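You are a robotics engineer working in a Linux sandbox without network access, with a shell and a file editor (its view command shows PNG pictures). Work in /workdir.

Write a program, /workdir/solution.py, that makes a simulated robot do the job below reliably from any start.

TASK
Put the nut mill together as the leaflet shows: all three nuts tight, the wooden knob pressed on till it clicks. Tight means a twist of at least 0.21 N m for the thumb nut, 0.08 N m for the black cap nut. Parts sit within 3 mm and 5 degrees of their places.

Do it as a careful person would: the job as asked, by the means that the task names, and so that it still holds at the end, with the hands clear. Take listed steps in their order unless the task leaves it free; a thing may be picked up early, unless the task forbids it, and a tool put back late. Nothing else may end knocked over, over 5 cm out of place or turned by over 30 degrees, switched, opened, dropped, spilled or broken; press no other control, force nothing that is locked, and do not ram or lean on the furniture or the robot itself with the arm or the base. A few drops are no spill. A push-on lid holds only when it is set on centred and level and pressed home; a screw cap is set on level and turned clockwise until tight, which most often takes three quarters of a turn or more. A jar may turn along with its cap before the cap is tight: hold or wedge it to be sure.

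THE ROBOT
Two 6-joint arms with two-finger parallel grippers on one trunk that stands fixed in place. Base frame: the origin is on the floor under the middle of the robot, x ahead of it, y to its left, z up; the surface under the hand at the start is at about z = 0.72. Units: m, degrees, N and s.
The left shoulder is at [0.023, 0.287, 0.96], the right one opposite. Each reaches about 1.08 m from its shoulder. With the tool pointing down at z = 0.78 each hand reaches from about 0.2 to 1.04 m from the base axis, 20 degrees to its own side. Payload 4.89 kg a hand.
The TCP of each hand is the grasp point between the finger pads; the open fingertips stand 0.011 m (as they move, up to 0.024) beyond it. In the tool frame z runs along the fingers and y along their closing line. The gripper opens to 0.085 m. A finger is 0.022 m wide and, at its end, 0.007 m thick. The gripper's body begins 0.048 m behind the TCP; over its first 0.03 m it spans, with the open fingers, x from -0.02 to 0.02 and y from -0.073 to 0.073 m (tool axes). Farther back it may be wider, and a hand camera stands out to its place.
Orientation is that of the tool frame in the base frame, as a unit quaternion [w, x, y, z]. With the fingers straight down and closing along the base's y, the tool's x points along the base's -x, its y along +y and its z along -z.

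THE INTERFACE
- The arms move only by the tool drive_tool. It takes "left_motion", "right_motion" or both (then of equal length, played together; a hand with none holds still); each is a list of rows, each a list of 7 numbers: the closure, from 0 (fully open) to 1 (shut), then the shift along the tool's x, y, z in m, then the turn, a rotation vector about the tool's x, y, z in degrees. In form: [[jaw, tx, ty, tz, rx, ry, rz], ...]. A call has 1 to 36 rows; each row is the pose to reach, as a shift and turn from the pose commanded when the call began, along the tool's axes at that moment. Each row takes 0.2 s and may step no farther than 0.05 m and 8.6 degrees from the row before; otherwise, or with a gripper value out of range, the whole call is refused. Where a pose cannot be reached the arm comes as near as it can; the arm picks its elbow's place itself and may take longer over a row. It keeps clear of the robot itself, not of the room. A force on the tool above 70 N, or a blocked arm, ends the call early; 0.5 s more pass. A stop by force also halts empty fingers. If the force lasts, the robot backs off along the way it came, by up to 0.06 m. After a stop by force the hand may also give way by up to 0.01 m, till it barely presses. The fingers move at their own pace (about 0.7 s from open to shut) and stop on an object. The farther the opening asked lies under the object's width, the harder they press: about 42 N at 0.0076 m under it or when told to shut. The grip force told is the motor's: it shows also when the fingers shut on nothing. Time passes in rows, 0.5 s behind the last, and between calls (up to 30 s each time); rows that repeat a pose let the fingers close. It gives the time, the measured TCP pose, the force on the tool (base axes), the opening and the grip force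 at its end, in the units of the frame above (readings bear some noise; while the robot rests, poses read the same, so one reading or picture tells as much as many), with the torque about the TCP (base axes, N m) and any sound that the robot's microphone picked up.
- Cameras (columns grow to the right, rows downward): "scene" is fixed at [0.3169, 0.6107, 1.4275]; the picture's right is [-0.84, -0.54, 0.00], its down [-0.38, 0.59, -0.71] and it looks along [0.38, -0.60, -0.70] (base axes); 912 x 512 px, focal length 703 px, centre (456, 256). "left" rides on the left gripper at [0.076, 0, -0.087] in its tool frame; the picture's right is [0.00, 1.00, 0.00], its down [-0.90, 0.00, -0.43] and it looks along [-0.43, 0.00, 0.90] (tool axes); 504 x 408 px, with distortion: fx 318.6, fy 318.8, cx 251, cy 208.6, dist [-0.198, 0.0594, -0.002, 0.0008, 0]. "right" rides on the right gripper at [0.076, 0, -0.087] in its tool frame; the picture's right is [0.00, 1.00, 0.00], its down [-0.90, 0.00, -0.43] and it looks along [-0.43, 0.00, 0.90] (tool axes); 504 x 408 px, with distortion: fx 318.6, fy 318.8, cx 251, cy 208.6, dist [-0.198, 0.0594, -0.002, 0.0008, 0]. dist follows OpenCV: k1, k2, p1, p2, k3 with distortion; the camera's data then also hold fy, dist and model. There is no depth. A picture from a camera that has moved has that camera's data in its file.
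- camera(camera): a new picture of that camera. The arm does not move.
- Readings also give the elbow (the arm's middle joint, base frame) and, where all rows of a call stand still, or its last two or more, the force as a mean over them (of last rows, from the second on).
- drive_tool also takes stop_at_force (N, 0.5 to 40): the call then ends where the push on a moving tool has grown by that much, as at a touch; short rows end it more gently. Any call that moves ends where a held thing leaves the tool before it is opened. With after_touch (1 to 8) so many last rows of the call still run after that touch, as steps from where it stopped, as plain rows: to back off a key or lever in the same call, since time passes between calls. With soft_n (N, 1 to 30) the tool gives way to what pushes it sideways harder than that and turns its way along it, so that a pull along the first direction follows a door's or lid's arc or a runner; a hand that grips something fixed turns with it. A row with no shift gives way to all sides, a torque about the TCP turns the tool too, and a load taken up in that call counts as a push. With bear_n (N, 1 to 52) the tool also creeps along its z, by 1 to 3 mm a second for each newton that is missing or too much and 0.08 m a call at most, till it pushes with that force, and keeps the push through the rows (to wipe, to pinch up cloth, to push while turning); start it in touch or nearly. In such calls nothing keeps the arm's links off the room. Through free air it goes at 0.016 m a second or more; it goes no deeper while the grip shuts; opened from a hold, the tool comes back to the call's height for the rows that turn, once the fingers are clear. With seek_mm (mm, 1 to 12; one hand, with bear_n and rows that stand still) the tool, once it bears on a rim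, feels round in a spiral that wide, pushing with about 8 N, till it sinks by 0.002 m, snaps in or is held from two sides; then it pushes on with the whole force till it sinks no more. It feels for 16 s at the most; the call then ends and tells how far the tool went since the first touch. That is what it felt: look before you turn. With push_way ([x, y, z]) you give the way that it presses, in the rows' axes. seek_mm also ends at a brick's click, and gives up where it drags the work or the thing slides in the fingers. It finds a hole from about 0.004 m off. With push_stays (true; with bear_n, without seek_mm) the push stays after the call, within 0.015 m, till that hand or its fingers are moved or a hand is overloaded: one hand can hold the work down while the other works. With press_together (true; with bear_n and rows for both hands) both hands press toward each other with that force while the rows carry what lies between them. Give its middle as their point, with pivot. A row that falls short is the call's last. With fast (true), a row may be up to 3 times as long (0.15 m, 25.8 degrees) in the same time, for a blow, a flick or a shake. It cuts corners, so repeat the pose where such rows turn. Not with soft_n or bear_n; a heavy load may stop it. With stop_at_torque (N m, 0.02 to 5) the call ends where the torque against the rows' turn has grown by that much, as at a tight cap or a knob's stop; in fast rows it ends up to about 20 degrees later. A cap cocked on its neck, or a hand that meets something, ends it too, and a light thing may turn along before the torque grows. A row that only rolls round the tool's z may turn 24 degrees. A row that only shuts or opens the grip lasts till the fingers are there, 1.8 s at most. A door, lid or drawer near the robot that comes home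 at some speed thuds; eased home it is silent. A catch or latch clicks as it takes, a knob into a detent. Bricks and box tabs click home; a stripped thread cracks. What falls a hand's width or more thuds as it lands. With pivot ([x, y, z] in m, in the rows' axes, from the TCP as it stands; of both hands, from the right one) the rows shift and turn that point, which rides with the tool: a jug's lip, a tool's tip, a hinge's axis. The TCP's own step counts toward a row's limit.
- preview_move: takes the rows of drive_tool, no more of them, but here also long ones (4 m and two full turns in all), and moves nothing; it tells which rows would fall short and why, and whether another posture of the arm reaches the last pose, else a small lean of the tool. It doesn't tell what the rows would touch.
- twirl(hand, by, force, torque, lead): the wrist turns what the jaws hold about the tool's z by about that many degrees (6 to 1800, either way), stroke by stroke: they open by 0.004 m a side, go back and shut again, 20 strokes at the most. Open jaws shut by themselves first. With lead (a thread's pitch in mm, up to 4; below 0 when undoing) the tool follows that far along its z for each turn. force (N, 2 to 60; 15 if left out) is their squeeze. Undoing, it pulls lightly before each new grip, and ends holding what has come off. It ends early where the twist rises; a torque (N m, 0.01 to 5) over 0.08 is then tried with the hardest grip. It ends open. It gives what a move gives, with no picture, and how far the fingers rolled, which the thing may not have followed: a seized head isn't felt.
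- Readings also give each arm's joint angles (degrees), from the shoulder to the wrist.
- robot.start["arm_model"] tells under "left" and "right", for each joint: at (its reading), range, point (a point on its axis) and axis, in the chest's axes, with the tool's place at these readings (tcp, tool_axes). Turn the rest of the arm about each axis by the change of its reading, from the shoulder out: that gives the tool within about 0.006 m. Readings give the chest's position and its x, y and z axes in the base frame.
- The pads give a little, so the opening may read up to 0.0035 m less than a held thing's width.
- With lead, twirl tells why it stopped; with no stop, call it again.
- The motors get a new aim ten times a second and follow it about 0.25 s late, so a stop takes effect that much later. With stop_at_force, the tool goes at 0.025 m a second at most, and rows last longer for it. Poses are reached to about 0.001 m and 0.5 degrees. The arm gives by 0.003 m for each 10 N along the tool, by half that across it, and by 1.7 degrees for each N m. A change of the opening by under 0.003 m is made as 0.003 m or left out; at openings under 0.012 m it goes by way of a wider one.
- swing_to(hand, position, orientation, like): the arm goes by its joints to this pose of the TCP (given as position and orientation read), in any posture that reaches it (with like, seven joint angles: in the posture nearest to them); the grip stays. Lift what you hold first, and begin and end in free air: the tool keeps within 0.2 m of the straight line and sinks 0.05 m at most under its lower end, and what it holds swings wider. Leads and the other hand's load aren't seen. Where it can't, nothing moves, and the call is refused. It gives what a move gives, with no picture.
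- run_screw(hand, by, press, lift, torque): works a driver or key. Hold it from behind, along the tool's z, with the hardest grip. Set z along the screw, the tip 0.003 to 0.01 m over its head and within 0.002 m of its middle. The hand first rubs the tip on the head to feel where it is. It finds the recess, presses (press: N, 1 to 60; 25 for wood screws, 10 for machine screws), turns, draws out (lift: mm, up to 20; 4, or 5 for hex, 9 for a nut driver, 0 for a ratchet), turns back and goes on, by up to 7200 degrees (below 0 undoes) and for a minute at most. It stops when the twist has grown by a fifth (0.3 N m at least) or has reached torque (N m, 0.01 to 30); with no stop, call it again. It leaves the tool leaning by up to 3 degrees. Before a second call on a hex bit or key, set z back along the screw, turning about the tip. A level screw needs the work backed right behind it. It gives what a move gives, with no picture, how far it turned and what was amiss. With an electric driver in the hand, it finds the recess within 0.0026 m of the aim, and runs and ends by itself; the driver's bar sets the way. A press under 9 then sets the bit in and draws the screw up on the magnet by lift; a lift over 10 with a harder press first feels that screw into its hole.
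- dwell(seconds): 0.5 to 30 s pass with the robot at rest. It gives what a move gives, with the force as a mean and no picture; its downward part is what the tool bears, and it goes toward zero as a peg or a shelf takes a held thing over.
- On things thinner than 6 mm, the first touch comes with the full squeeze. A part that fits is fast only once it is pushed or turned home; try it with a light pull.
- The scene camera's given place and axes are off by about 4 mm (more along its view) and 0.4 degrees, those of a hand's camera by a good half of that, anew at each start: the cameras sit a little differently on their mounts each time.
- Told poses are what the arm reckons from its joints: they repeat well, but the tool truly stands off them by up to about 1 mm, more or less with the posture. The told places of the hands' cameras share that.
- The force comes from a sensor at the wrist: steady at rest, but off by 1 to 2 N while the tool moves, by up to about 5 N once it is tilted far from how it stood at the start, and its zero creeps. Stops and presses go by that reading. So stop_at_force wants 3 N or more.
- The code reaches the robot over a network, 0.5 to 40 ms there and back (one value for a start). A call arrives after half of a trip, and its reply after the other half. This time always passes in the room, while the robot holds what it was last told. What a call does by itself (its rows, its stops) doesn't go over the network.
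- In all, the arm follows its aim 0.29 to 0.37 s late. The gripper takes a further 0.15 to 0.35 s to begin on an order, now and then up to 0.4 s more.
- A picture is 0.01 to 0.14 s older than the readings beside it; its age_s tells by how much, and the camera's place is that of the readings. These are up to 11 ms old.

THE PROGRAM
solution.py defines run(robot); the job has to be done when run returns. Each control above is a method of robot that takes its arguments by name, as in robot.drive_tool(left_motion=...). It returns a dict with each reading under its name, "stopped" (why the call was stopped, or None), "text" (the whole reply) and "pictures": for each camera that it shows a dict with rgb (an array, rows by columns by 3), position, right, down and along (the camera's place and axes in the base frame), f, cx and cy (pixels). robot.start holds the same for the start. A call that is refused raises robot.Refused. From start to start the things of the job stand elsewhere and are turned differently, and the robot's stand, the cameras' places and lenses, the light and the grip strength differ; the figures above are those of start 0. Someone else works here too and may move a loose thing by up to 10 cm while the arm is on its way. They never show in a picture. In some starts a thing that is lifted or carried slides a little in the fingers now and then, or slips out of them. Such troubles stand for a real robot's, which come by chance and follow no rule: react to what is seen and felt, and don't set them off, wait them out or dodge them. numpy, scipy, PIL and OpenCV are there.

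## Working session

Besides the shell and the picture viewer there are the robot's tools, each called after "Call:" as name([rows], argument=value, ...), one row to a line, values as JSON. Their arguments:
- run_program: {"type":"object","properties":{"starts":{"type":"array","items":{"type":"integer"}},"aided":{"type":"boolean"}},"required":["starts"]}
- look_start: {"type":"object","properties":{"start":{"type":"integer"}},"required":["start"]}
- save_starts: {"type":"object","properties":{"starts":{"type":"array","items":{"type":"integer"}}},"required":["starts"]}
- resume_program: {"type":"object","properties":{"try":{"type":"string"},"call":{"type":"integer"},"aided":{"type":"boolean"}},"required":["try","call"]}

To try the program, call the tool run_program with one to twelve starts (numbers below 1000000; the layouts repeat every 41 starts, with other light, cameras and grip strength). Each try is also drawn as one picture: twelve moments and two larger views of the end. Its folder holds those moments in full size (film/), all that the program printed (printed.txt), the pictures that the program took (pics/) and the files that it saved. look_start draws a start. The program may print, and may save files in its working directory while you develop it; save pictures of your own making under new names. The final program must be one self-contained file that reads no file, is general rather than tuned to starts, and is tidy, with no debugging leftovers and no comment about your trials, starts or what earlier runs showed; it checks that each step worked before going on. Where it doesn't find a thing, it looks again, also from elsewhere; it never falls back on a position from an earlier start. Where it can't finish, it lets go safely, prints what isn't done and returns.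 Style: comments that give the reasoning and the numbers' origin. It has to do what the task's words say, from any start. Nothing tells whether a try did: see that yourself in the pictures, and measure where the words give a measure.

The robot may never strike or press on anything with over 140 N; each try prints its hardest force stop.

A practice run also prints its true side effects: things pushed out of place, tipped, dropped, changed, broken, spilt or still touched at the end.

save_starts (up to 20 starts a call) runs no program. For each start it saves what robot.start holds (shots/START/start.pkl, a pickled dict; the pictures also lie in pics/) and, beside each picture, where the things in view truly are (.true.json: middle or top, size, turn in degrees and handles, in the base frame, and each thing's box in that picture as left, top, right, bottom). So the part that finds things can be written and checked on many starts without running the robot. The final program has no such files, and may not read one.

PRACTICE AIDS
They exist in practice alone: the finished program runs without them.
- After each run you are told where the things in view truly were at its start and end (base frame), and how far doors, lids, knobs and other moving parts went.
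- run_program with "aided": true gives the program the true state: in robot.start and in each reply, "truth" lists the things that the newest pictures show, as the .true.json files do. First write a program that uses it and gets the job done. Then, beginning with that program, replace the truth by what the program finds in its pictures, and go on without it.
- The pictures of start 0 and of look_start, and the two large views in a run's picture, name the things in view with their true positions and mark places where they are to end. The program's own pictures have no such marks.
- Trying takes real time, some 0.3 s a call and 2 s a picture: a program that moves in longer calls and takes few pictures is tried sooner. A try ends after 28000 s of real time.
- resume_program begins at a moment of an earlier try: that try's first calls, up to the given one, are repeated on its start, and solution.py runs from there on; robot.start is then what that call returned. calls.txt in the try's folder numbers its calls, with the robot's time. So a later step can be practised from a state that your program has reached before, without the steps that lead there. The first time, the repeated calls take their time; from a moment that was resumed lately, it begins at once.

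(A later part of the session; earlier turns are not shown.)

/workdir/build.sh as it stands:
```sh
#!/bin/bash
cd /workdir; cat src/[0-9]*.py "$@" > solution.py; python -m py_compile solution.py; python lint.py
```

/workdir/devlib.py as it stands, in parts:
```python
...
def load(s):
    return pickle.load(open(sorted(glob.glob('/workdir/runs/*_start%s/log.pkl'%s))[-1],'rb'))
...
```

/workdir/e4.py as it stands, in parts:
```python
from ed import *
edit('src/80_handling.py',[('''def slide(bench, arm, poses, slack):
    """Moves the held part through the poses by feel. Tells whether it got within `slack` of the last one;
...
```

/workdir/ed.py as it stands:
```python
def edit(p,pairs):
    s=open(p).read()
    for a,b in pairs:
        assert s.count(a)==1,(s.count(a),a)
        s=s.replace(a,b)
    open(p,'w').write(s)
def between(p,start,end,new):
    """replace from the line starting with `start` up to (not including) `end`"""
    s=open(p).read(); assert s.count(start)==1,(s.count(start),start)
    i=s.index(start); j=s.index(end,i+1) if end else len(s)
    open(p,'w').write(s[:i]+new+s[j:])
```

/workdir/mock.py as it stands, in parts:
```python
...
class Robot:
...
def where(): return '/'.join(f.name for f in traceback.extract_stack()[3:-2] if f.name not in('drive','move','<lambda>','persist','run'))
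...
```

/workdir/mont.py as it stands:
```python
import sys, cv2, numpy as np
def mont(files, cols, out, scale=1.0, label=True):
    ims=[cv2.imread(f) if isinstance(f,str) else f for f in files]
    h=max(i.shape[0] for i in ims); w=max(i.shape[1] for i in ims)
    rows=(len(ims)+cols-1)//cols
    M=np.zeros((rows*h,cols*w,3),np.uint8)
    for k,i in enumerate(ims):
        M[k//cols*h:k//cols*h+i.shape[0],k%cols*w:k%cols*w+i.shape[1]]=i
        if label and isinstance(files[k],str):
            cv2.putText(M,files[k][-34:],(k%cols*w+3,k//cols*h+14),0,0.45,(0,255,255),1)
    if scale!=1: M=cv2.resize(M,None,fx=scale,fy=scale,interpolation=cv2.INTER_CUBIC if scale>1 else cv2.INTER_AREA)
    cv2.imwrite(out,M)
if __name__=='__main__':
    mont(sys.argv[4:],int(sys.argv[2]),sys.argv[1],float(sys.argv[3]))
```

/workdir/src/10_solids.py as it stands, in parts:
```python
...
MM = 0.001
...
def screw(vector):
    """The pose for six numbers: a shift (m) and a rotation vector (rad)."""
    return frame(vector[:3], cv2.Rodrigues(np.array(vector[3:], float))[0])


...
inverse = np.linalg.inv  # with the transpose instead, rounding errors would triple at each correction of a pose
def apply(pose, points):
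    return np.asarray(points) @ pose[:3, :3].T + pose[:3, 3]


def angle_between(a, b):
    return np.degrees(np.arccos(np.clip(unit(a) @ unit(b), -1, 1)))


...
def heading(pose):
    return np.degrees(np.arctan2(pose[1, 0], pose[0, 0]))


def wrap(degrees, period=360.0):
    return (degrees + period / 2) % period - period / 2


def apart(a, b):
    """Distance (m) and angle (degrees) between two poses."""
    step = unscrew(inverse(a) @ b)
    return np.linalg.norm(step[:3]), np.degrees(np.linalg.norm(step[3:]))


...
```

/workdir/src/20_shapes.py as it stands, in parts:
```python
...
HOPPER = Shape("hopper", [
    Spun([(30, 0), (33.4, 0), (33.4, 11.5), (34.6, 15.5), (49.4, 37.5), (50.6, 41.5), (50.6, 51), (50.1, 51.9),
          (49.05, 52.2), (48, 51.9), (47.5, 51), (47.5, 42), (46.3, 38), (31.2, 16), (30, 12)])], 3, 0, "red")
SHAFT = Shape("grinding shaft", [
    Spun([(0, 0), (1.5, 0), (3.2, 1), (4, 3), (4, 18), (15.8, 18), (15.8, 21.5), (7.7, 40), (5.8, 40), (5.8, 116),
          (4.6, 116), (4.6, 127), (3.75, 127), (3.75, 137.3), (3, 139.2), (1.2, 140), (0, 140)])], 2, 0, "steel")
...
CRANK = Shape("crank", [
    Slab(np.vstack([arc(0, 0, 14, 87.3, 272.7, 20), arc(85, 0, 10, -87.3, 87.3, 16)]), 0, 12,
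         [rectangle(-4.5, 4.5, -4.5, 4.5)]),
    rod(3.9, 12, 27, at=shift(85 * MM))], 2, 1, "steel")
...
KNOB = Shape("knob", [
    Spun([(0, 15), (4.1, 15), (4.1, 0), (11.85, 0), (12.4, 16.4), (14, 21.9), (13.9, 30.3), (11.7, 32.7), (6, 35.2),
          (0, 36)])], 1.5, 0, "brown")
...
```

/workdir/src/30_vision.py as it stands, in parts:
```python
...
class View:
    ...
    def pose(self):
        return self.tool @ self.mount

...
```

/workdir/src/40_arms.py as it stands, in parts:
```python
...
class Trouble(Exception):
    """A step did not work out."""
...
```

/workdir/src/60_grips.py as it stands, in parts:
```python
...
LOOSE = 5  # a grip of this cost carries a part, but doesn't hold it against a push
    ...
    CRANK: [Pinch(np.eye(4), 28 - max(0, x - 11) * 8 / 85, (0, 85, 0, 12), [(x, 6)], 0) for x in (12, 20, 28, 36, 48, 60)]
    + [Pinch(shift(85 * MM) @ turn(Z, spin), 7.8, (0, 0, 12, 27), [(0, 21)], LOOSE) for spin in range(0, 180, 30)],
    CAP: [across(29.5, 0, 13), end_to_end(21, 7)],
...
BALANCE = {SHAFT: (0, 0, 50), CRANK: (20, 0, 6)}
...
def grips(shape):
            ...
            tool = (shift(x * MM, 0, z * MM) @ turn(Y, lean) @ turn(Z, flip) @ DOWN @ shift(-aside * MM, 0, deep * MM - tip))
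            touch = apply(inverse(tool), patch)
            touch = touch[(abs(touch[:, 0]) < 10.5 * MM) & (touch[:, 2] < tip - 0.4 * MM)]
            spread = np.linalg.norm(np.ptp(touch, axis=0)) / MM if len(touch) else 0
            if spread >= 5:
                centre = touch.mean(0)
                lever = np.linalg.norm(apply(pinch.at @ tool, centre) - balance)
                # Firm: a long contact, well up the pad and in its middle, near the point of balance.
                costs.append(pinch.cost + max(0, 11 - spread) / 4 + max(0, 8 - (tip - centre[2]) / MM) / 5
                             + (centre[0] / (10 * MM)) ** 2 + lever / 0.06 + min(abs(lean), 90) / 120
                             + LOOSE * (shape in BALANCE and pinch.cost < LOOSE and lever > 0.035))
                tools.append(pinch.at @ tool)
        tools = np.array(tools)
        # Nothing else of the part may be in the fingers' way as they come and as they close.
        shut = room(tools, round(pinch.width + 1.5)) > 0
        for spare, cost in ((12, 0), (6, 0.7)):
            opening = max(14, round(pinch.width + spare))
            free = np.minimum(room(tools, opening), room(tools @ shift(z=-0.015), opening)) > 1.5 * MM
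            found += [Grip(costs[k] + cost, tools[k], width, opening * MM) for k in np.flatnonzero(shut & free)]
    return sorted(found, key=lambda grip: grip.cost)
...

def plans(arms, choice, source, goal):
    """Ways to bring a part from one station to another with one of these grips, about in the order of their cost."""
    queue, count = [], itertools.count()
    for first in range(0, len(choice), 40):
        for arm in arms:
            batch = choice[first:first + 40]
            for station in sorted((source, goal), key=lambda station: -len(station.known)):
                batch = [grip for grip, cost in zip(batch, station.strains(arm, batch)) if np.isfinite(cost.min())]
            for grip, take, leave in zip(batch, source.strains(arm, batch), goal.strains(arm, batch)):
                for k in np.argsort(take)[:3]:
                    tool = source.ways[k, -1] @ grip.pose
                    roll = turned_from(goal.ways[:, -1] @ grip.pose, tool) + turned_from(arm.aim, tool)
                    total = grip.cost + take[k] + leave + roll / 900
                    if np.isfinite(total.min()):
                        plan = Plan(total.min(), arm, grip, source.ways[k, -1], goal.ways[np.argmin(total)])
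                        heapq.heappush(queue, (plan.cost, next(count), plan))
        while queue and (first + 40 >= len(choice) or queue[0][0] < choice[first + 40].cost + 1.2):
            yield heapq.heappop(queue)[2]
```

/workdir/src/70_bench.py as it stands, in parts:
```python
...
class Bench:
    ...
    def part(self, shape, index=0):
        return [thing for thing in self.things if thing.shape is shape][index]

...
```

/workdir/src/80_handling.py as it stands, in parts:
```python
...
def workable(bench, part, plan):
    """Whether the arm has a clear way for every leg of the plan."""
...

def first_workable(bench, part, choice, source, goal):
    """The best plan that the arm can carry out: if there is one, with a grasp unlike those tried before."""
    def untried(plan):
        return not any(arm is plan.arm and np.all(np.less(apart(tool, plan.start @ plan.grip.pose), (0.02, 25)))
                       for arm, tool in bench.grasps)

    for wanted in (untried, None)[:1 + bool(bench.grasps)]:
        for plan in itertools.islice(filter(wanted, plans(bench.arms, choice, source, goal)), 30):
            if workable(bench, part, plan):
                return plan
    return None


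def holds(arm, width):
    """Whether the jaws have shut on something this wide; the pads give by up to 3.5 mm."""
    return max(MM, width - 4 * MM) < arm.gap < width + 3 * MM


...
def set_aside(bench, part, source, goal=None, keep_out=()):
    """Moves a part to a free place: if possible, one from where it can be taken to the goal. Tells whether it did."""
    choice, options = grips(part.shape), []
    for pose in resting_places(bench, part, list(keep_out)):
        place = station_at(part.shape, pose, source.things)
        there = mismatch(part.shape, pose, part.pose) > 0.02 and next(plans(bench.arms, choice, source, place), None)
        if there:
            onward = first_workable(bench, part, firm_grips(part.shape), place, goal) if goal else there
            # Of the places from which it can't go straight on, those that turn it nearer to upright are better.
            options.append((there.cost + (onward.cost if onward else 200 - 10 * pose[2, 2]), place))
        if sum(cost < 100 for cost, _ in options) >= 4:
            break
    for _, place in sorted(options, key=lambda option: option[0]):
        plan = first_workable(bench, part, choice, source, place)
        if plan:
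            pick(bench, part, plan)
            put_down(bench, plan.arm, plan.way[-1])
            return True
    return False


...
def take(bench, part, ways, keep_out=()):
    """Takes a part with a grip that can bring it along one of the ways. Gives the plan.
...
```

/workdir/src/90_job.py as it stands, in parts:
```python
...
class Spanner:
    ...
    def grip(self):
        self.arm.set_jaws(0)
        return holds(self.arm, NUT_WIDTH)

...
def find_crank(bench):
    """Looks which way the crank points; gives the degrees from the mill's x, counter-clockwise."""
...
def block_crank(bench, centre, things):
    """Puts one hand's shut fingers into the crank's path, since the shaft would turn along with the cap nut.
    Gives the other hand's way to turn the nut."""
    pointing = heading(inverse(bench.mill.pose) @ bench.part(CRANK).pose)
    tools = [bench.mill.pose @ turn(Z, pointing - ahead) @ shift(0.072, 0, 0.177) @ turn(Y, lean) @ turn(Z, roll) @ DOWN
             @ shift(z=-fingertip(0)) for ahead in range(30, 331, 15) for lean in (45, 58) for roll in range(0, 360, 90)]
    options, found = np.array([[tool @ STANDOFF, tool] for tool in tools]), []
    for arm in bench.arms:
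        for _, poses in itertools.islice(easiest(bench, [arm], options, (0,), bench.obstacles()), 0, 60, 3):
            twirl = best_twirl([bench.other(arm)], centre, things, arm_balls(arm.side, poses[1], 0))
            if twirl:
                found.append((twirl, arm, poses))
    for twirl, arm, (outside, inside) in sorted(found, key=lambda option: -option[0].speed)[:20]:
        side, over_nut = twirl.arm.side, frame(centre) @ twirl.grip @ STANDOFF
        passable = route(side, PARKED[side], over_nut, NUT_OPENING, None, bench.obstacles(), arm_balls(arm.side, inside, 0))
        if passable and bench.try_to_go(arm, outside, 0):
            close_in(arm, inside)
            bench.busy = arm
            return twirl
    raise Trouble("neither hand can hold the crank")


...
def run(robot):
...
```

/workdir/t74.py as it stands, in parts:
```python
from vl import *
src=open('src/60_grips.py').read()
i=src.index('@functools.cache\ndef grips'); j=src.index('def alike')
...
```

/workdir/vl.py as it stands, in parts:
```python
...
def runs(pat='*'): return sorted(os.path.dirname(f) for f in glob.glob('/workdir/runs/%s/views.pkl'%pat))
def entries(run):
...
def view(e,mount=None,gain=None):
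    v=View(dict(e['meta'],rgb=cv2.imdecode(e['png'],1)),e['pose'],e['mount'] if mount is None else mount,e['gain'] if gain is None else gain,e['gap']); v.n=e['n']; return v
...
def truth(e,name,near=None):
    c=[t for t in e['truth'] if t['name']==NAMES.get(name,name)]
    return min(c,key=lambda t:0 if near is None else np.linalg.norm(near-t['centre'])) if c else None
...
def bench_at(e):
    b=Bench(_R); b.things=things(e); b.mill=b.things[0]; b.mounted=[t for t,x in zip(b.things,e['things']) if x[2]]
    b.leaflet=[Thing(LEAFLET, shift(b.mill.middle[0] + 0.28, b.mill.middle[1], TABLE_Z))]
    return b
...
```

```bash
cd /workdir && cat > t78.py <<'E'
import mock,sys
from mock import *
done=collections.Counter()
_rl=mock.refit_load; _pd=mock.put_down; _sl=mock.slide
def rl(arm,view,*a):
    s=arm.load.shape; done[s]+=1
    if s in(SHAFT,CRANK,HOPPER) and done[s]==1: return False
    return _rl(arm,view,*a)
def pd(bench,arm,pose):
    if arm.load.shape is CRANK and 'recover' in where(): raise Trouble('test')
    return _pd(bench,arm,pose)
def sl(bench,arm,poses,slack,gropes):
    done['k']+=arm.load.shape is KNOB
    if arm.load.shape is KNOB: print('   knob try',(inverse(bench.mill.pose)@poses[-1])[:3,3]*1000,gropes)
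    if arm.load.shape is KNOB and done['k']<9: return False
    return _sl(bench,arm,poses,slack,gropes)
_pk=mock.pick
def pk(b,part,plan):
    if part.shape in(SHAFT,CRANK,HOPPER,KNOB): print('   plan',part.shape.name,plan.arm.side,'%.1f'%plan.cost,plan.grip.pose[:3,3]*1000)
    return _pk(b,part,plan)
mock.refit_load=rl; mock.put_down=pd; mock.slide=sl; mock.pick=pk
_dt=Robot.drive_tool
def dt(s,left_motion=None,right_motion=None,**o):
    h='left' if left_motion else 'right'; rows=left_motion or right_motion
    if where().endswith('put_back/dt') or 'put_back' in where() and 'put_down' not in where() and o.get('stop_at_force')==5:
        n,rel=s.hold[h]; keep=[r for r in rows if apply(s.pose[h]@screw(np.r_[r[1:4],np.radians(r[4:])])@rel,s.W[n].shape.skin)[:,2].min()>.727]
        r=_dt(s,**{h+'_motion':keep},**o); r['stopped']='force'; return r
    return _dt(s,left_motion,right_motion,**o)
Robot.drive_tool=dt
mock.R=Robot(int(sys.argv[1])); mock.run(mock.R); print(mock.R.t)
E
OMP_NUM_THREADS=1 python t78.py 42 2>&1 | cut -c1-120 & 
cat > t79.py <<'E'
from vl import *
for r in runs('024*')[:2]+runs('022*'):
    E=entries(r)
    for e in [e for e in E if 'find_crank' in e['where']][::2]:
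        b=bench_at(e); v=view(e); b.look_at=lambda *a:v; a=find_crank(b); c=b.part(CRANK); t=truth(e,'crank')
        print(r[-3:],e['n'],'%.1f'%a,'true %.0f'%wrap(t['yaw']-heading(b.mill.pose)),(c.middle-t['centre'])*1000,'%.1f'%angle_between(c.axis,Z),t['tilt'])
E
OMP_NUM_THREADS=1 python t79.py > /tmp/o79; wait; cat /tmp/o79
```

```text
   plan hopper left 1.4 [ 0.    48.5   65.393]
  TROUBLE the hopper has swung in the fingers mount/insert
hopper: the hopper has swung in the fingers
   plan hopper left 1.4 [ 0.    48.5   65.393]
   plan grinding shaft left 3.6 [-17.324   0.     88.838]
  TROUBLE the grinding shaft has swung in the fingers mount/insert
grinding shaft: the grinding shaft has swung in the fingers
   plan grinding shaft left 5.8 [20.859  0.    92.374]
   plan crank right 0.9 [20.     0.    23.958]
  TROUBLE the crank has swung in the fingers fit_crank/mount/insert
crank: the crank has swung in the fingers
  TROUBLE test recover/put_back/pd
   plan crank right 1.1 [42.     0.    24.125]
   plan knob left 3.4 [-18.487   0.     29.745]
   knob try [ 84.94   -0.002 187.22 ] 0
   knob try [ 84.578   1.351 187.218] 0
   knob try [ 83.95   -0.991 187.233] 0
   knob try [ 86.292  -0.364 187.209] 0
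   knob try [ 83.588   0.361 187.231] 0
   knob try [ 85.303  -1.354 187.222] 0
   knob try [ 85.93    0.988 187.207] 0
  TROUBLE the knob doesn't go in fit_knob/mount/insert
knob: the knob doesn't go in
   plan knob right 4.1 [-21.085   0.     31.245]
   knob try [ 84.94   -0.002 187.22 ] 0
   knob try [ 83.95    0.988 187.225] 0
The nut mill is put together.
1142.3000001600744
213 117 0.1 true 0 [-0.1  0.8  1.6] 2.4 6
213 122 0.8 true 0 [ 0.1  0.2 -0.1] 2.2 2
213 131 -0.0 true 0 [-0.7  0.2 -0.2] 2.3 2
214 124 -89.7 true -90 [0.3 0.7 2.6] 2.7 6
214 129 0.3 true 1 [-0.9  1.   1.1] 2.1 2
214 138 0.7 true 1 [0.1 0.1 1. ] 2.2 2
163 118 90.5 true 90 [-0.4  3.6  1.4] 2.6 7
163 123 0.4 true 0 [-0.1  0.7 -0.3] 2.3 2
163 132 1.1 true 1 [ 0.2  0.6 -0.4] 2.4 2
```

```bash
cd /workdir && python - <<'E'
from ed import *
edit('src/60_grips.py',[('''                costs.append(pinch.cost + max(0, 11 - spread) / 4 + max(0, 8 - (tip - centre[2]) / MM) / 5
                             + (centre[0] / (10 * MM)) ** 2 + lever / 0.06 + min(abs(lean), 90) / 120
                             + LOOSE * (shape in BALANCE and pinch.cost < LOOSE and lever > 0.035))
''','''                twisting = lever / 0.06 if shape not in BALANCE else lever / 0.03 if lever < 0.035 else LOOSE
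                costs.append(pinch.cost + max(0, 11 - spread) / 4 + max(0, 8 - (tip - centre[2]) / MM) / 5
                             + (centre[0] / (10 * MM)) ** 2 + twisting + min(abs(lean), 90) / 120)
'''),('7.8, (0, 0, 12, 27), [(0, 21)], LOOSE)','7.8, (0, 0, 12, 27), [(0, 21)], 1)'),
('''def plans(arms, choice, source, goal):
    """Ways to bring a part from one station to another with one of these grips, about in the order of their cost."""
''','''def plans(bench, choice, source, goal):
    """Ways to bring a part from one station to another with one of these grips, about in the order of their cost.
    A grasp that has been tried costs a little more; after two or three tries, nearly any other is better."""
'''),('        for arm in arms:\n            batch','        for arm in bench.arms:\n            batch'),
('''                    total = grip.cost + take[k] + leave + roll / 900
''','''                    tries = sum(used is arm and np.all(np.less(apart(tool, pose), (0.02, 25))) for used, pose in bench.grasps)
                    total = grip.cost + take[k] + leave + roll / 900 + tries ** 2 / 2
''')])
between('src/80_handling.py','def first_workable','def holds','''def first_workable(bench, part, choice, source, goal):
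    return next((plan for plan in itertools.islice(plans(bench, choice, source, goal), 30) if workable(bench, part, plan)), None)


''')
edit('src/80_handling.py',[('next(plans(bench.arms, choice, source, place), None)','next(plans(bench, choice, source, place), None)')])
E
grep -n "plans(" src/*.py; ./build.sh; export OMP_NUM_THREADS=1; python t78.py 42 2>&1 | grep -v "knob try\|TROUBLE" | cut -c1-120 & python mock.py 43 41 | cut -c1-100; wait
```

```text
src/60_grips.py:148:def plans(bench, choice, source, goal):
src/80_handling.py:18:    return next((plan for plan in itertools.islice(plans(bench, choice, source, goal), 30) if workable(bench, part, plan)), None)
src/80_handling.py:194:        there = mismatch(part.shape, pose, part.pose) > 0.02 and next(plans(bench, choice, source, place), None)
dups []
unused []
unused methods []
long []
   plan hopper left 1.4 [ 0.    48.5   65.393]
hopper: the hopper has swung in the fingers
   plan hopper left 1.4 [ 0.    48.5   65.393]
   plan grinding shaft left 4.1 [-17.324   0.     88.838]
grinding shaft: the grinding shaft has swung in the fingers
   plan grinding shaft left 6.4 [20.859  0.    92.374]
   plan crank right 0.9 [20.     0.    23.958]
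crank: the crank has swung in the fingers
   plan crank right 1.9 [10.839  0.    24.847]
   plan knob left 3.4 [-18.487   0.     29.745]
knob: the knob doesn't go in
   plan knob right 4.1 [-21.085   0.     31.245]
The nut mill is put together.
1144.5000001640744
#### start 43
  set aside grinding shaft True 11.3s
  slow grinding shaft cpu 19
The nut mill is put together.
sim 947 cpu 62 calls 399 pics 114 rss 148 ['98712', '48060', '0']
#### start 41
  set aside crank True 3.6s
  set aside knob True 4.2s
The nut mill is put together.
sim 1014 cpu 39 calls 419 pics 118 rss 163 ['105972', '48788', '0']
```

```bash
cd /workdir && ls && wc -l src/*.py solution.py && cat t78.py && pgrep -af python | head
```

```text
__pycache__
build.sh
colours.pkl
dev
devlib.py
e1.py
e2.py
e3.py
e4.py
ed.py
lint.py
m1.log
meas.py
mem.log
memlog.sh
mock.py
mock_old.py
mont.py
par.sh
pics
runs
s55.py
shots
solution.py
src
src_021
src_022
src_023
src_024
start0
t1.py
t10.py
t11.py
t12.py
t13.py
t14.py
t15.py
t16.py
t17.py
t2.py
t20.py
t21.py
t3.py
t30.py
t31.py
t32.py
t33.py
t34.py
t35.py
t36.py
t37.py
t38.py
t39.py
t4.py
t40.py
t41.py
t42.py
t43.py
t44.py
t45.py
t46.py
t47.py
t48.py
t49.py
t5.py
t50.py
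t51.py
t52.py
t53.py
t54.py
t55.py
t56.py
t57.py
t58.py
t59.py
t6.py
t60.py
t61.py
t62.py
t63.py
t64.py
t65.py
t66.py
t67.py
t68.py
t69.py
t7.py
t70.py
t71.py
t72.py
t73.py
t74.py
t75.py
t76.py
t77.py
t78.py
t79.py
t8.py
t9.py
tl.sh
tr.py
v
vl.py
   357 src/10_solids.py
    84 src/20_shapes.py
   262 src/30_vision.py
   268 src/35_search.py
   140 src/40_arms.py
   129 src/50_room.py
   167 src/60_grips.py
   258 src/70_bench.py
   410 src/80_handling.py
   392 src/90_job.py
  2467 solution.py
  4934 total
import mock,sys
from mock import *
done=collections.Counter()
_rl=mock.refit_load; _pd=mock.put_down; _sl=mock.slide
def rl(arm,view,*a):
    s=arm.load.shape; done[s]+=1
    if s in(SHAFT,CRANK,HOPPER) and done[s]==1: return False
    return _rl(arm,view,*a)
def pd(bench,arm,pose):
    if arm.load.shape is CRANK and 'recover' in where(): raise Trouble('test')
    return _pd(bench,arm,pose)
def sl(bench,arm,poses,slack,gropes):
    done['k']+=arm.load.shape is KNOB
    if arm.load.shape is KNOB: print('   knob try',(inverse(bench.mill.pose)@poses[-1])[:3,3]*1000,gropes)
    if arm.load.shape is KNOB and done['k']<9: return False
    return _sl(bench,arm,poses,slack,gropes)
_pk=mock.pick
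def pk(b,part,plan):
    if part.shape in(SHAFT,CRANK,HOPPER,KNOB): print('   plan',part.shape.name,plan.arm.side,'%.1f'%plan.cost,plan.grip.pose[:3,3]*1000)
    return _pk(b,part,plan)
mock.refit_load=rl; mock.put_down=pd; mock.slide=sl; mock.pick=pk
_dt=Robot.drive_tool
def dt(s,left_motion=None,right_motion=None,**o):
    h='left' if left_motion else 'right'; rows=left_motion or right_motion
    if where().endswith('put_back/dt') or 'put_back' in where() and 'put_down' not in where() and o.get('stop_at_force')==5:
        n,rel=s.hold[h]; keep=[r for r in rows if apply(s.pose[h]@screw(np.r_[r[1:4],np.radians(r[4:])])@rel,s.W[n].shape.skin)[:,2].min()>.727]
        r=_dt(s,**{h+'_motion':keep},**o); r['stopped']='force'; return r
    return _dt(s,left_motion,right_motion,**o)
Robot.drive_tool=dt
mock.R=Robot(int(sys.argv[1])); mock.run(mock.R); print(mock.R.t)
```

```bash
cd /workdir && cat src/90_job.py
```

```text
# ---------------------------------------------------------------- working on parts that are in the mill

def from_above(width):
    """Grips across something upright, seen from the floor that it stands on; the pads' lower corners stay 2.5 mm over that."""
    return [shift(z=(2.5 + 11 * np.sin(np.radians(abs(lean)))) * MM) @ turn(Y, lean) @ DOWN @ shift(z=-fingertip(width))
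            for lean in (0, 15, -15, 30, -30)]


# ---------------------------------------------------------------- the drawer

DRAWER_HOME = shift(0, -5.5 * MM, 10 * MM)
LANE = Shape("drawer's lane", [box(-60, 60, -200, -60, 9, 70), box(-25, 25, -225, -190, 20, 70)], 20)


def drawer_pose(inside, lift, dip=0):
    """The drawer in the mill's frame with its back so many mm inside the opening and over its floor, dipped by some degrees."""
    return shift(0, (inside - 59.8) * MM, (10 + lift) * MM) @ turn(X, -dip) @ shift(y=-54 * MM)


def insert_drawer(bench):
    """Puts the drawer in as far as the finger inside it allows: then it is more than half in and can't tip out."""
    drawer, mill = bench.part(DRAWER), bench.mill
    lane = Thing(LANE, mill.pose)
    for part in bench.loose(drawer):
        if clearance(skin_balls(part), [lane], table=-np.inf) < 0:
            clear_away(bench, part, [lane])
    bench.locate(drawer)
    # It has 4.4 mm of play in height. It enters with its back dipped, which keeps its front above the boards' pegs.
    way = np.array([drawer_pose(-10, 20, 4), drawer_pose(-10, 1.8, 4), drawer_pose(16, 1.8, 4), drawer_pose(36, 2.2),
                    drawer_pose(64, 1.5)])
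    arm = take(bench, drawer, (mill.pose @ way)[None], [lane]).arm
    insert(bench, arm, mill, way, 9 * MM)
    let_go(bench, arm)
    bench.mounted.append(drawer)


def find_drawer(bench):
    """Looks how far the drawer is in; gives the distance from its place. While most of its weight
    is outside, it tips over the edge of the base plate."""
    drawer, mill = bench.part(DRAWER), bench.mill
    front = apply(drawer.pose, (0, -0.06, 0.02))
    view = bench.look_at(bench.last_used, front, 0.25, aslant(unit(mill.pose[:3, 1] - 2 * Z), 0))
    bench.refit_mill(view)
    starts = [mill.pose @ about((0, -0.074, 0.01), turn(X, tip)) @ drawer_pose(inside, 0)
              for inside in range(108, 20, -5) for tip in ((0, 2, 4, 6) if inside < 70 else (0,))]
    drawer.pose, drawer.score = best_fit(DRAWER, starts, [view], (0.5, 4, 0.05, 0.1, 0.05, 0.5), [mill])
    if drawer.score < 0.15:
        bench.mounted.remove(drawer)
        raise Trouble("the drawer isn't in the mill")
    return apart(drawer.pose, mill.pose @ DRAWER_HOME)[0]


def push_drawer(bench):
    """Takes the drawer by its knob, lifts it level, since its back would else catch on the bar
    under the shaft's cup, and pushes it home."""
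    drawer, mill, width, opening = bench.part(DRAWER), bench.mill, 0.0216, 0.034
    level = mill.pose @ shift(0, apply(inverse(mill.pose), drawer.pose[:3, 3])[1], 11 * MM)
    home = mill.pose @ DRAWER_HOME @ shift(0, 2 * MM, MM)
    choice = [shift(0, -0.08, 0.0125) @ turn(Z, spin) @ grip for spin in (90, -90) for grip in from_above(width)]
    options = [[drawer.pose @ grip @ STANDOFF, drawer.pose @ grip, level @ grip, home @ grip] for grip in choice]
    arm, (_, at_knob, lifted, pushed) = go_to_easiest(bench, options, (opening, width), bench.obstacles(drawer))
    close_in(arm, at_knob)
    arm.set_jaws(0)
    if holds(arm, width):
        arm.drive(between(at_knob, lifted, 3 * MM) + between(lifted, pushed, 3 * MM), stop_at_force=8)
        drawer.pose = arm.pose @ inverse(at_knob) @ drawer.pose
    arm.set_jaws(opening)
    back_off(arm)


def fit_drawer(bench):
    if bench.part(DRAWER) not in bench.mounted:
        insert_drawer(bench)
    if find_drawer(bench) > 2 * MM:
        push_drawer(bench)
        if find_drawer(bench) > 2 * MM:
            raise Trouble("the drawer isn't shut")


# ---------------------------------------------------------------- what goes over the shaft

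SHAFT_SEAT, SHAFT_TOP = 61, 201  # heights are in mm above the mill's underside


def along_shaft(bench, follow, centre, seat):
    """The corners of a way over the leaning shaft: along its axis down to the height `follow`,
    then to the middle by the height `centre`, then to the seat."""
    views = bench.close_views(apply(bench.mill.pose, (0, 0, 0.16)), 0.22)
    bench.refit_mill(views[0])
    foot = bench.mill.pose @ shift(z=SHAFT_SEAT * MM)
    pose, score = best_fit(SHAFT, foot @ SHAFT_LEANS, views, (1, 1, 0.01, 1.5, 1.5, 0.01), bench.besides(bench.part(SHAFT)))
    shaft = inverse(bench.mill.pose) @ (pose if score > 0.12 else foot)
    tip, lower = (apply(shaft, (0, 0, (z - SHAFT_SEAT) * MM))[:2] / MM for z in (SHAFT_TOP, follow))
    return [(*tip, SHAFT_TOP + 24), (*tip, SHAFT_TOP + 6), (*lower, follow), (0, 0, centre), (0, 0, seat)]


def fit_bridge(bench):
    mount(bench, bench.part(BRIDGE), along_shaft(bench, 174, 172, 146))  # the studs end at 169


def fit_bush(bench):
    mount(bench, bench.part(BUSH), along_shaft(bench, 170, 158, 146.5))  # the bridge's top is at 154


# ---------------------------------------------------------------- the nuts

PITCH = 1.25 * MM
NUT_WIDTH, NUT_OPENING = 0.0296, 0.038

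# `grip` is the tool's pose at the start of a stroke, seen from the nut's seat; `span` the degrees that a stroke may have.
Twirl = collections.namedtuple("Twirl", "speed arm grip span step")


def best_twirl(arms, centre, things, other=None):
    """The arm and the grip that turn an upright nut fastest. `other`: the balls of the other arm, if it is near."""
    best = None
    for k, grip in enumerate(from_above(NUT_WIDTH)):
        # The robot allows 24 degrees a row for a roll about the tool's own axis, and 8.6 for any other turn.
        step, poses = 8 if k else 22, np.array([turn(Z, -angle) @ grip for angle in range(0, 360, 10)])
        for arm in arms:
            tools = frame(centre) @ poses
            usable = np.isfinite(strain(arm.side, tools, (NUT_OPENING, NUT_WIDTH), things))
            usable &= posture(arm.side, tools @ STANDOFF)[0] > 2
            if other is not None:
                usable &= [gap_between(balls, other) > 15 * MM for balls in arm_balls(arm.side, tools, NUT_OPENING)]
            for first in np.flatnonzero(usable & ~np.roll(usable, 1)):
                span = 10 * (np.argmin(np.roll(usable, -first)) - 1)
                speed = span / (0.4 * span / step + 5)  # there and back at 0.2 s a row, and 5 s for the jaws
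                if span >= 30 and (not best or speed > best.speed):
                    best = Twirl(speed, arm, poses[first], span, step)
        if best and best.span > 200:
            break
    return best


class Spanner:
    """A hand round a nut. Angles count clockwise from the start of the stroke."""

    def __init__(self, bench, twirl, nut, seat, angle=0, lead=PITCH):
        """Puts the open jaws round the nut, whose seat is so many mm high."""
        if not twirl:
            raise Trouble(f"neither hand can turn the {nut.shape.name}")
        self.arm, self.twirl, self.angle, self.lead = twirl.arm, twirl, angle, lead
        self.centre = np.r_[nut.pose[:2, 3], bench.mill.pose[2, 3] + seat * MM]
        bench.go(self.arm, self.pose(angle) @ STANDOFF, NUT_OPENING)
        bench.refit_mill(self.arm.look())
        self.centre[:2] = nut.pose[:2, 3]
        close_in(self.arm, self.pose(angle))

    def pose(self, angle):
        # Each stroke follows the thread down to the same height; the pads are long enough for the nut at any height.
        return frame(self.centre + Z * self.lead * (self.twirl.span - angle) / 360) @ turn(Z, -angle) @ self.twirl.grip

    def turn_to(self, angle, **options):
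        angle = np.clip(angle, 0, self.twirl.span)
        angles = np.linspace(self.angle, angle, 2 + int(abs(angle - self.angle) / self.twirl.step))
        stopped = self.arm.drive([self.pose(each) for each in angles[1:]], **options)
        self.angle = (15 - heading(self.arm.aim @ inverse(self.twirl.grip))) % 360 - 15 if stopped else angle
        return stopped

    def grip(self):
        self.arm.set_jaws(0)
        return holds(self.arm, NUT_WIDTH)

    def release(self):
        self.arm.set_jaws(NUT_OPENING)

    def twist(self):
        return self.arm.twist(self.centre)

    def stroke(self, torque):
        """Turns to the end of the stroke or until the twist has grown by `torque`: briskly while the nut runs
        free, then in steps of 3 degrees. Gives the twist that falls away as the jaws open."""
        idle, wary = self.twist(), 0
        while self.angle < self.twirl.span - 1 and self.twist() - idle < torque:
            if wary:
                self.turn_to(self.angle + 3)
                wary -= self.twist() - idle < 0.05
            else:
                wary = 5 if self.turn_to(self.twirl.span, stop_at_torque=0.08) else 0
        loaded = self.twist()
        self.release()
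        return loaded - self.twist()


def tighten(bench, twirl, nut, seat, least):
    """Screws a nut down to its seat (mm high) and to well over the least twist (N m) that counts as tight."""
    spanner, turned = Spanner(bench, twirl, nut, seat), 0
    while turned < 12 * 360:  # the threads have under 8 turns
        if not spanner.grip():
            bench.mounted.remove(nut)
            nut.score = 0.0
            raise Trouble(f"the {nut.shape.name} has come off")
        twist = spanner.stroke(least + 0.13)
        if twist > least + 0.1:  # a leaning hand's reading may be off by that much
            break
        turned += max(spanner.angle, 60)
        spanner.turn_to(0)
    else:
        raise Trouble(f"the {nut.shape.name} doesn't get tight")
    back_off(spanner.arm)
    nut.pose[2, 3] = spanner.centre[2]
    if not sits(bench, nut, nut.pose, 4 * MM, spanner.arm.look()):  # it began 7 mm or more above its seat
        raise Trouble(f"the {nut.shape.name} is stuck on its thread")


def fit_thumb_nut(bench, index, x):
    nut = bench.part(NUT, index)
    mount(bench, nut, straight_down(161, 169, x), 2.5)  # it slides down the stud to where the thread begins
    centre = apply(bench.mill.pose, (x * MM, 0, 0.154))
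    tighten(bench, best_twirl(bench.arms, centre, bench.obstacles(nut)), nut, 154, 0.21)


# ---------------------------------------------------------------- the crank, its cap nut and its knob

def square_shaft(bench):
    """Turns the shaft's square parallel to the mill. The jaws do that as they shut on it, unless they meet two
    corners; then they try again at another angle."""
    shaft, floor = bench.part(SHAFT), bench.mill.pose @ shift(z=0.176)
    options = [[floor @ turn(Z, spin) @ grip @ STANDOFF, floor @ turn(Z, spin) @ grip, floor @ turn(Z, spin + 24) @ grip]
               for grip in from_above(8.6 * MM) for spin in range(0, 360, 90)]
    arm, (_, *poses) = go_to_easiest(bench, options, (0.022, 8.6 * MM), bench.obstacles(shaft))
    bench.refit_mill(arm.look())
    straight, askew = bench.mill.pose @ shift(z=0.176) @ inverse(floor) @ np.array(poses)
    for pose in (straight, askew):
        close_in(arm, pose)
        arm.set_jaws(0)
        squared = 7.8 * MM < arm.gap < 10 * MM  # 8.6 across the flats, 12.2 across the corners, 7.5 on the thread
        arm.drive(between(arm.aim, straight, 3 * MM))
        arm.set_jaws(0.022)
        if squared:
            return back_off(arm)
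    raise Trouble("the shaft's square can't be felt")


def fit_crank(bench):
    mount(bench, bench.part(CRANK), straight_down(176, SHAFT_TOP), prepare=square_shaft)


def find_crank(bench):
    """Looks which way the crank points; gives the degrees from the mill's x, counter-clockwise."""
    crank, hub = bench.part(CRANK), bench.mill.pose @ shift(z=0.176)
    view = bench.look_at(bench.arms[0], hub[:3, 3], 0.27, aslant(-Z, 14))
    bench.refit_mill(view)
    hub = bench.mill.pose @ shift(z=0.176)
    # Its weight sags it by 2.5 degrees, as far as the play of shaft and square allows; that hardly shows from above.
    starts = [hub @ turn(Z, yaw) @ turn(Y, 2.5) for yaw in range(0, 360, 6)]
    place_crank(bench, best_fit(CRANK, starts, [view], (0.5, 0.5, 0.05, 0.3, 0.5, 5), widths=(6, 3, 1.5, 0.6))[0])
    refit_host(bench, crank, view)
    return heading(inverse(hub) @ crank.pose)


def block_crank(bench, centre, things):
    """Puts one hand's shut fingers into the crank's path, since the shaft would turn along with the cap nut.
    Gives the other hand's way to turn the nut."""
    pointing = heading(inverse(bench.mill.pose) @ bench.part(CRANK).pose)
    tools = [bench.mill.pose @ turn(Z, pointing - ahead) @ shift(0.072, 0, 0.177) @ turn(Y, lean) @ turn(Z, roll) @ DOWN
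             @ shift(z=-fingertip(0)) for ahead in range(30, 331, 15) for lean in (45, 58) for roll in range(0, 360, 90)]
    options, found = np.array([[tool @ STANDOFF, tool] for tool in tools]), []
    for arm in bench.arms:
        for _, poses in itertools.islice(easiest(bench, [arm], options, (0,), bench.obstacles()), 0, 60, 3):
            twirl = best_twirl([bench.other(arm)], centre, things, arm_balls(arm.side, poses[1], 0))
            if twirl:
                found.append((twirl, arm, poses))
    for twirl, arm, (outside, inside) in sorted(found, key=lambda option: -option[0].speed)[:20]:
        side, over_nut = twirl.arm.side, frame(centre) @ twirl.grip @ STANDOFF
        passable = route(side, PARKED[side], over_nut, NUT_OPENING, None, bench.obstacles(), arm_balls(arm.side, inside, 0))
        if passable and bench.try_to_go(arm, outside, 0):
            close_in(arm, inside)
            bench.busy = arm
            return twirl
    raise Trouble("neither hand can hold the crank")


def fit_cap(bench):
    cap = bench.part(CAP)
    mount(bench, cap, straight_down(196, SHAFT_TOP), 2.5)
    find_crank(bench)
    things = bench.obstacles(cap, bench.part(CRANK))
    twirl = block_crank(bench, apply(bench.mill.pose, (0, 0, 0.188)), things)
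    tighten(bench, twirl, cap, 188, 0.08)
    bench.park(twirl.arm)
    back_off(bench.busy)
    bench.busy = None


def point_crank(bench):
    """Turns the crank by its cap nut until it points along the mill's x, as in the leaflet."""
    cap, crank = bench.part(CAP), bench.part(CRANK)
    for _ in range(6):
        off = find_crank(bench)
        if abs(off) < 2.5:
            return
        twirl = best_twirl(bench.arms, cap.pose[:3, 3], bench.obstacles(cap, crank))
        spanner = Spanner(bench, twirl, cap, 188, 0 if off > 0 or not twirl else twirl.span, 0)
        start = spanner.angle
        if spanner.grip():
            spanner.turn_to(start + off)
        spanner.release()
        back_off(spanner.arm)
        place_crank(bench, about(crank.pose[:3, 3], turn(Z, start - spanner.angle)) @ crank.pose)
    raise Trouble("the crank doesn't stay where it is put")


def fit_knob(bench):
    """The crank points along the mill's length by now, so that the push on its end lands within the base plate."""
    def clicked():
        return any(word in arm.sounds for arm in bench.arms for word in ("click", "snap"))

    knob, (x, _, seat) = bench.part(KNOB), KNOB_SEAT
    find_crank(bench)
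    mount(bench, knob, straight_down(seat, seat + 15, x), 9, bench.part(CRANK))  # it needs only to stand on the pin
    if clicked():
        return
    top = apply(knob.pose, (0, 0, 0.036))
    options = [[frame(top + above * Z) @ poke for above in (0.03, 0)] for poke in POKES]
    arm, (above, pressed) = go_to_easiest(bench, options, (0,), bench.obstacles(knob))
    arm.move(pressed, step=3 * MM, stop_at_force=5)
    for force in (12, 20, 28, 36, 44, 52):  # push fits take 5 to 45 N
        if not clicked():
            arm.press(-Z, force, 8)
    for _ in range(2):  # the first move only takes the load off the arm, which has given way
        arm.move(above)
    if not clicked():
        raise Trouble("the knob doesn't click")


def centre_shaft(bench):
    """The work on the knob levers the shaft to one side of its play. The jaws bring it back
    to the middle as they shut on the cap nut from two sides."""
    cap, crank = bench.part(CAP), bench.part(CRANK)
    spanner = Spanner(bench, best_twirl(bench.arms, cap.pose[:3, 3], bench.obstacles(cap, crank)), cap, 188, lead=0)
    for angle in (0, 90):
        spanner.turn_to(angle)
        spanner.grip()
        spanner.release()
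    back_off(spanner.arm)


# ---------------------------------------------------------------- the job

# The leaflet's steps in their order.
STEPS = [
    ("find the parts", Bench.survey),
    ("drawer", fit_drawer),
    ("grinding ring", lambda bench: mount(bench, bench.part(RING), straight_down(80, 92))),
    ("hopper", lambda bench: mount(bench, bench.part(HOPPER), straight_down(91.5, 104))),
    ("grinding shaft", lambda bench: mount(bench, bench.part(SHAFT), straight_down(SHAFT_SEAT, 126))),
    ("bridge", fit_bridge),
    ("first thumb nut", lambda bench: fit_thumb_nut(bench, 0, 63)),
    ("second thumb nut", lambda bench: fit_thumb_nut(bench, 1, -63)),
    ("bush", fit_bush),
    ("collar", lambda bench: mount(bench, bench.part(COLLAR), straight_down(164, SHAFT_TOP))),
    ("crank", fit_crank),
    ("cap nut", fit_cap),
    ("crank turned for the knob", point_crank),
    ("knob", fit_knob),
    ("shaft centred", centre_shaft),
    ("crank as in the leaflet", point_crank)]


def persist(bench, name, step, tries=5):
    """Does a step; after trouble it frees the hands, looks where the mill is and begins the step again."""
    bench.grasps = []
    for attempt in range(tries):
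        try:
            if attempt:
                recover(bench)
                if bench.mill:
                    bench.check_mill()
            step(bench)
            return True
        except Trouble as trouble:
            print(f"{name}: {trouble}")
    return False


def run(robot):
    bench = Bench(robot)
    for number, (name, step) in enumerate(STEPS):
        if not persist(bench, name, step):
            print("Not done:", ", ".join(name for name, _ in STEPS[number:]))
            with contextlib.suppress(Trouble):
                recover(bench)
            break
    else:
        print("The nut mill is put together.")
    for arm in bench.arms:
        with contextlib.suppress(Trouble):
            bench.park(arm)
```

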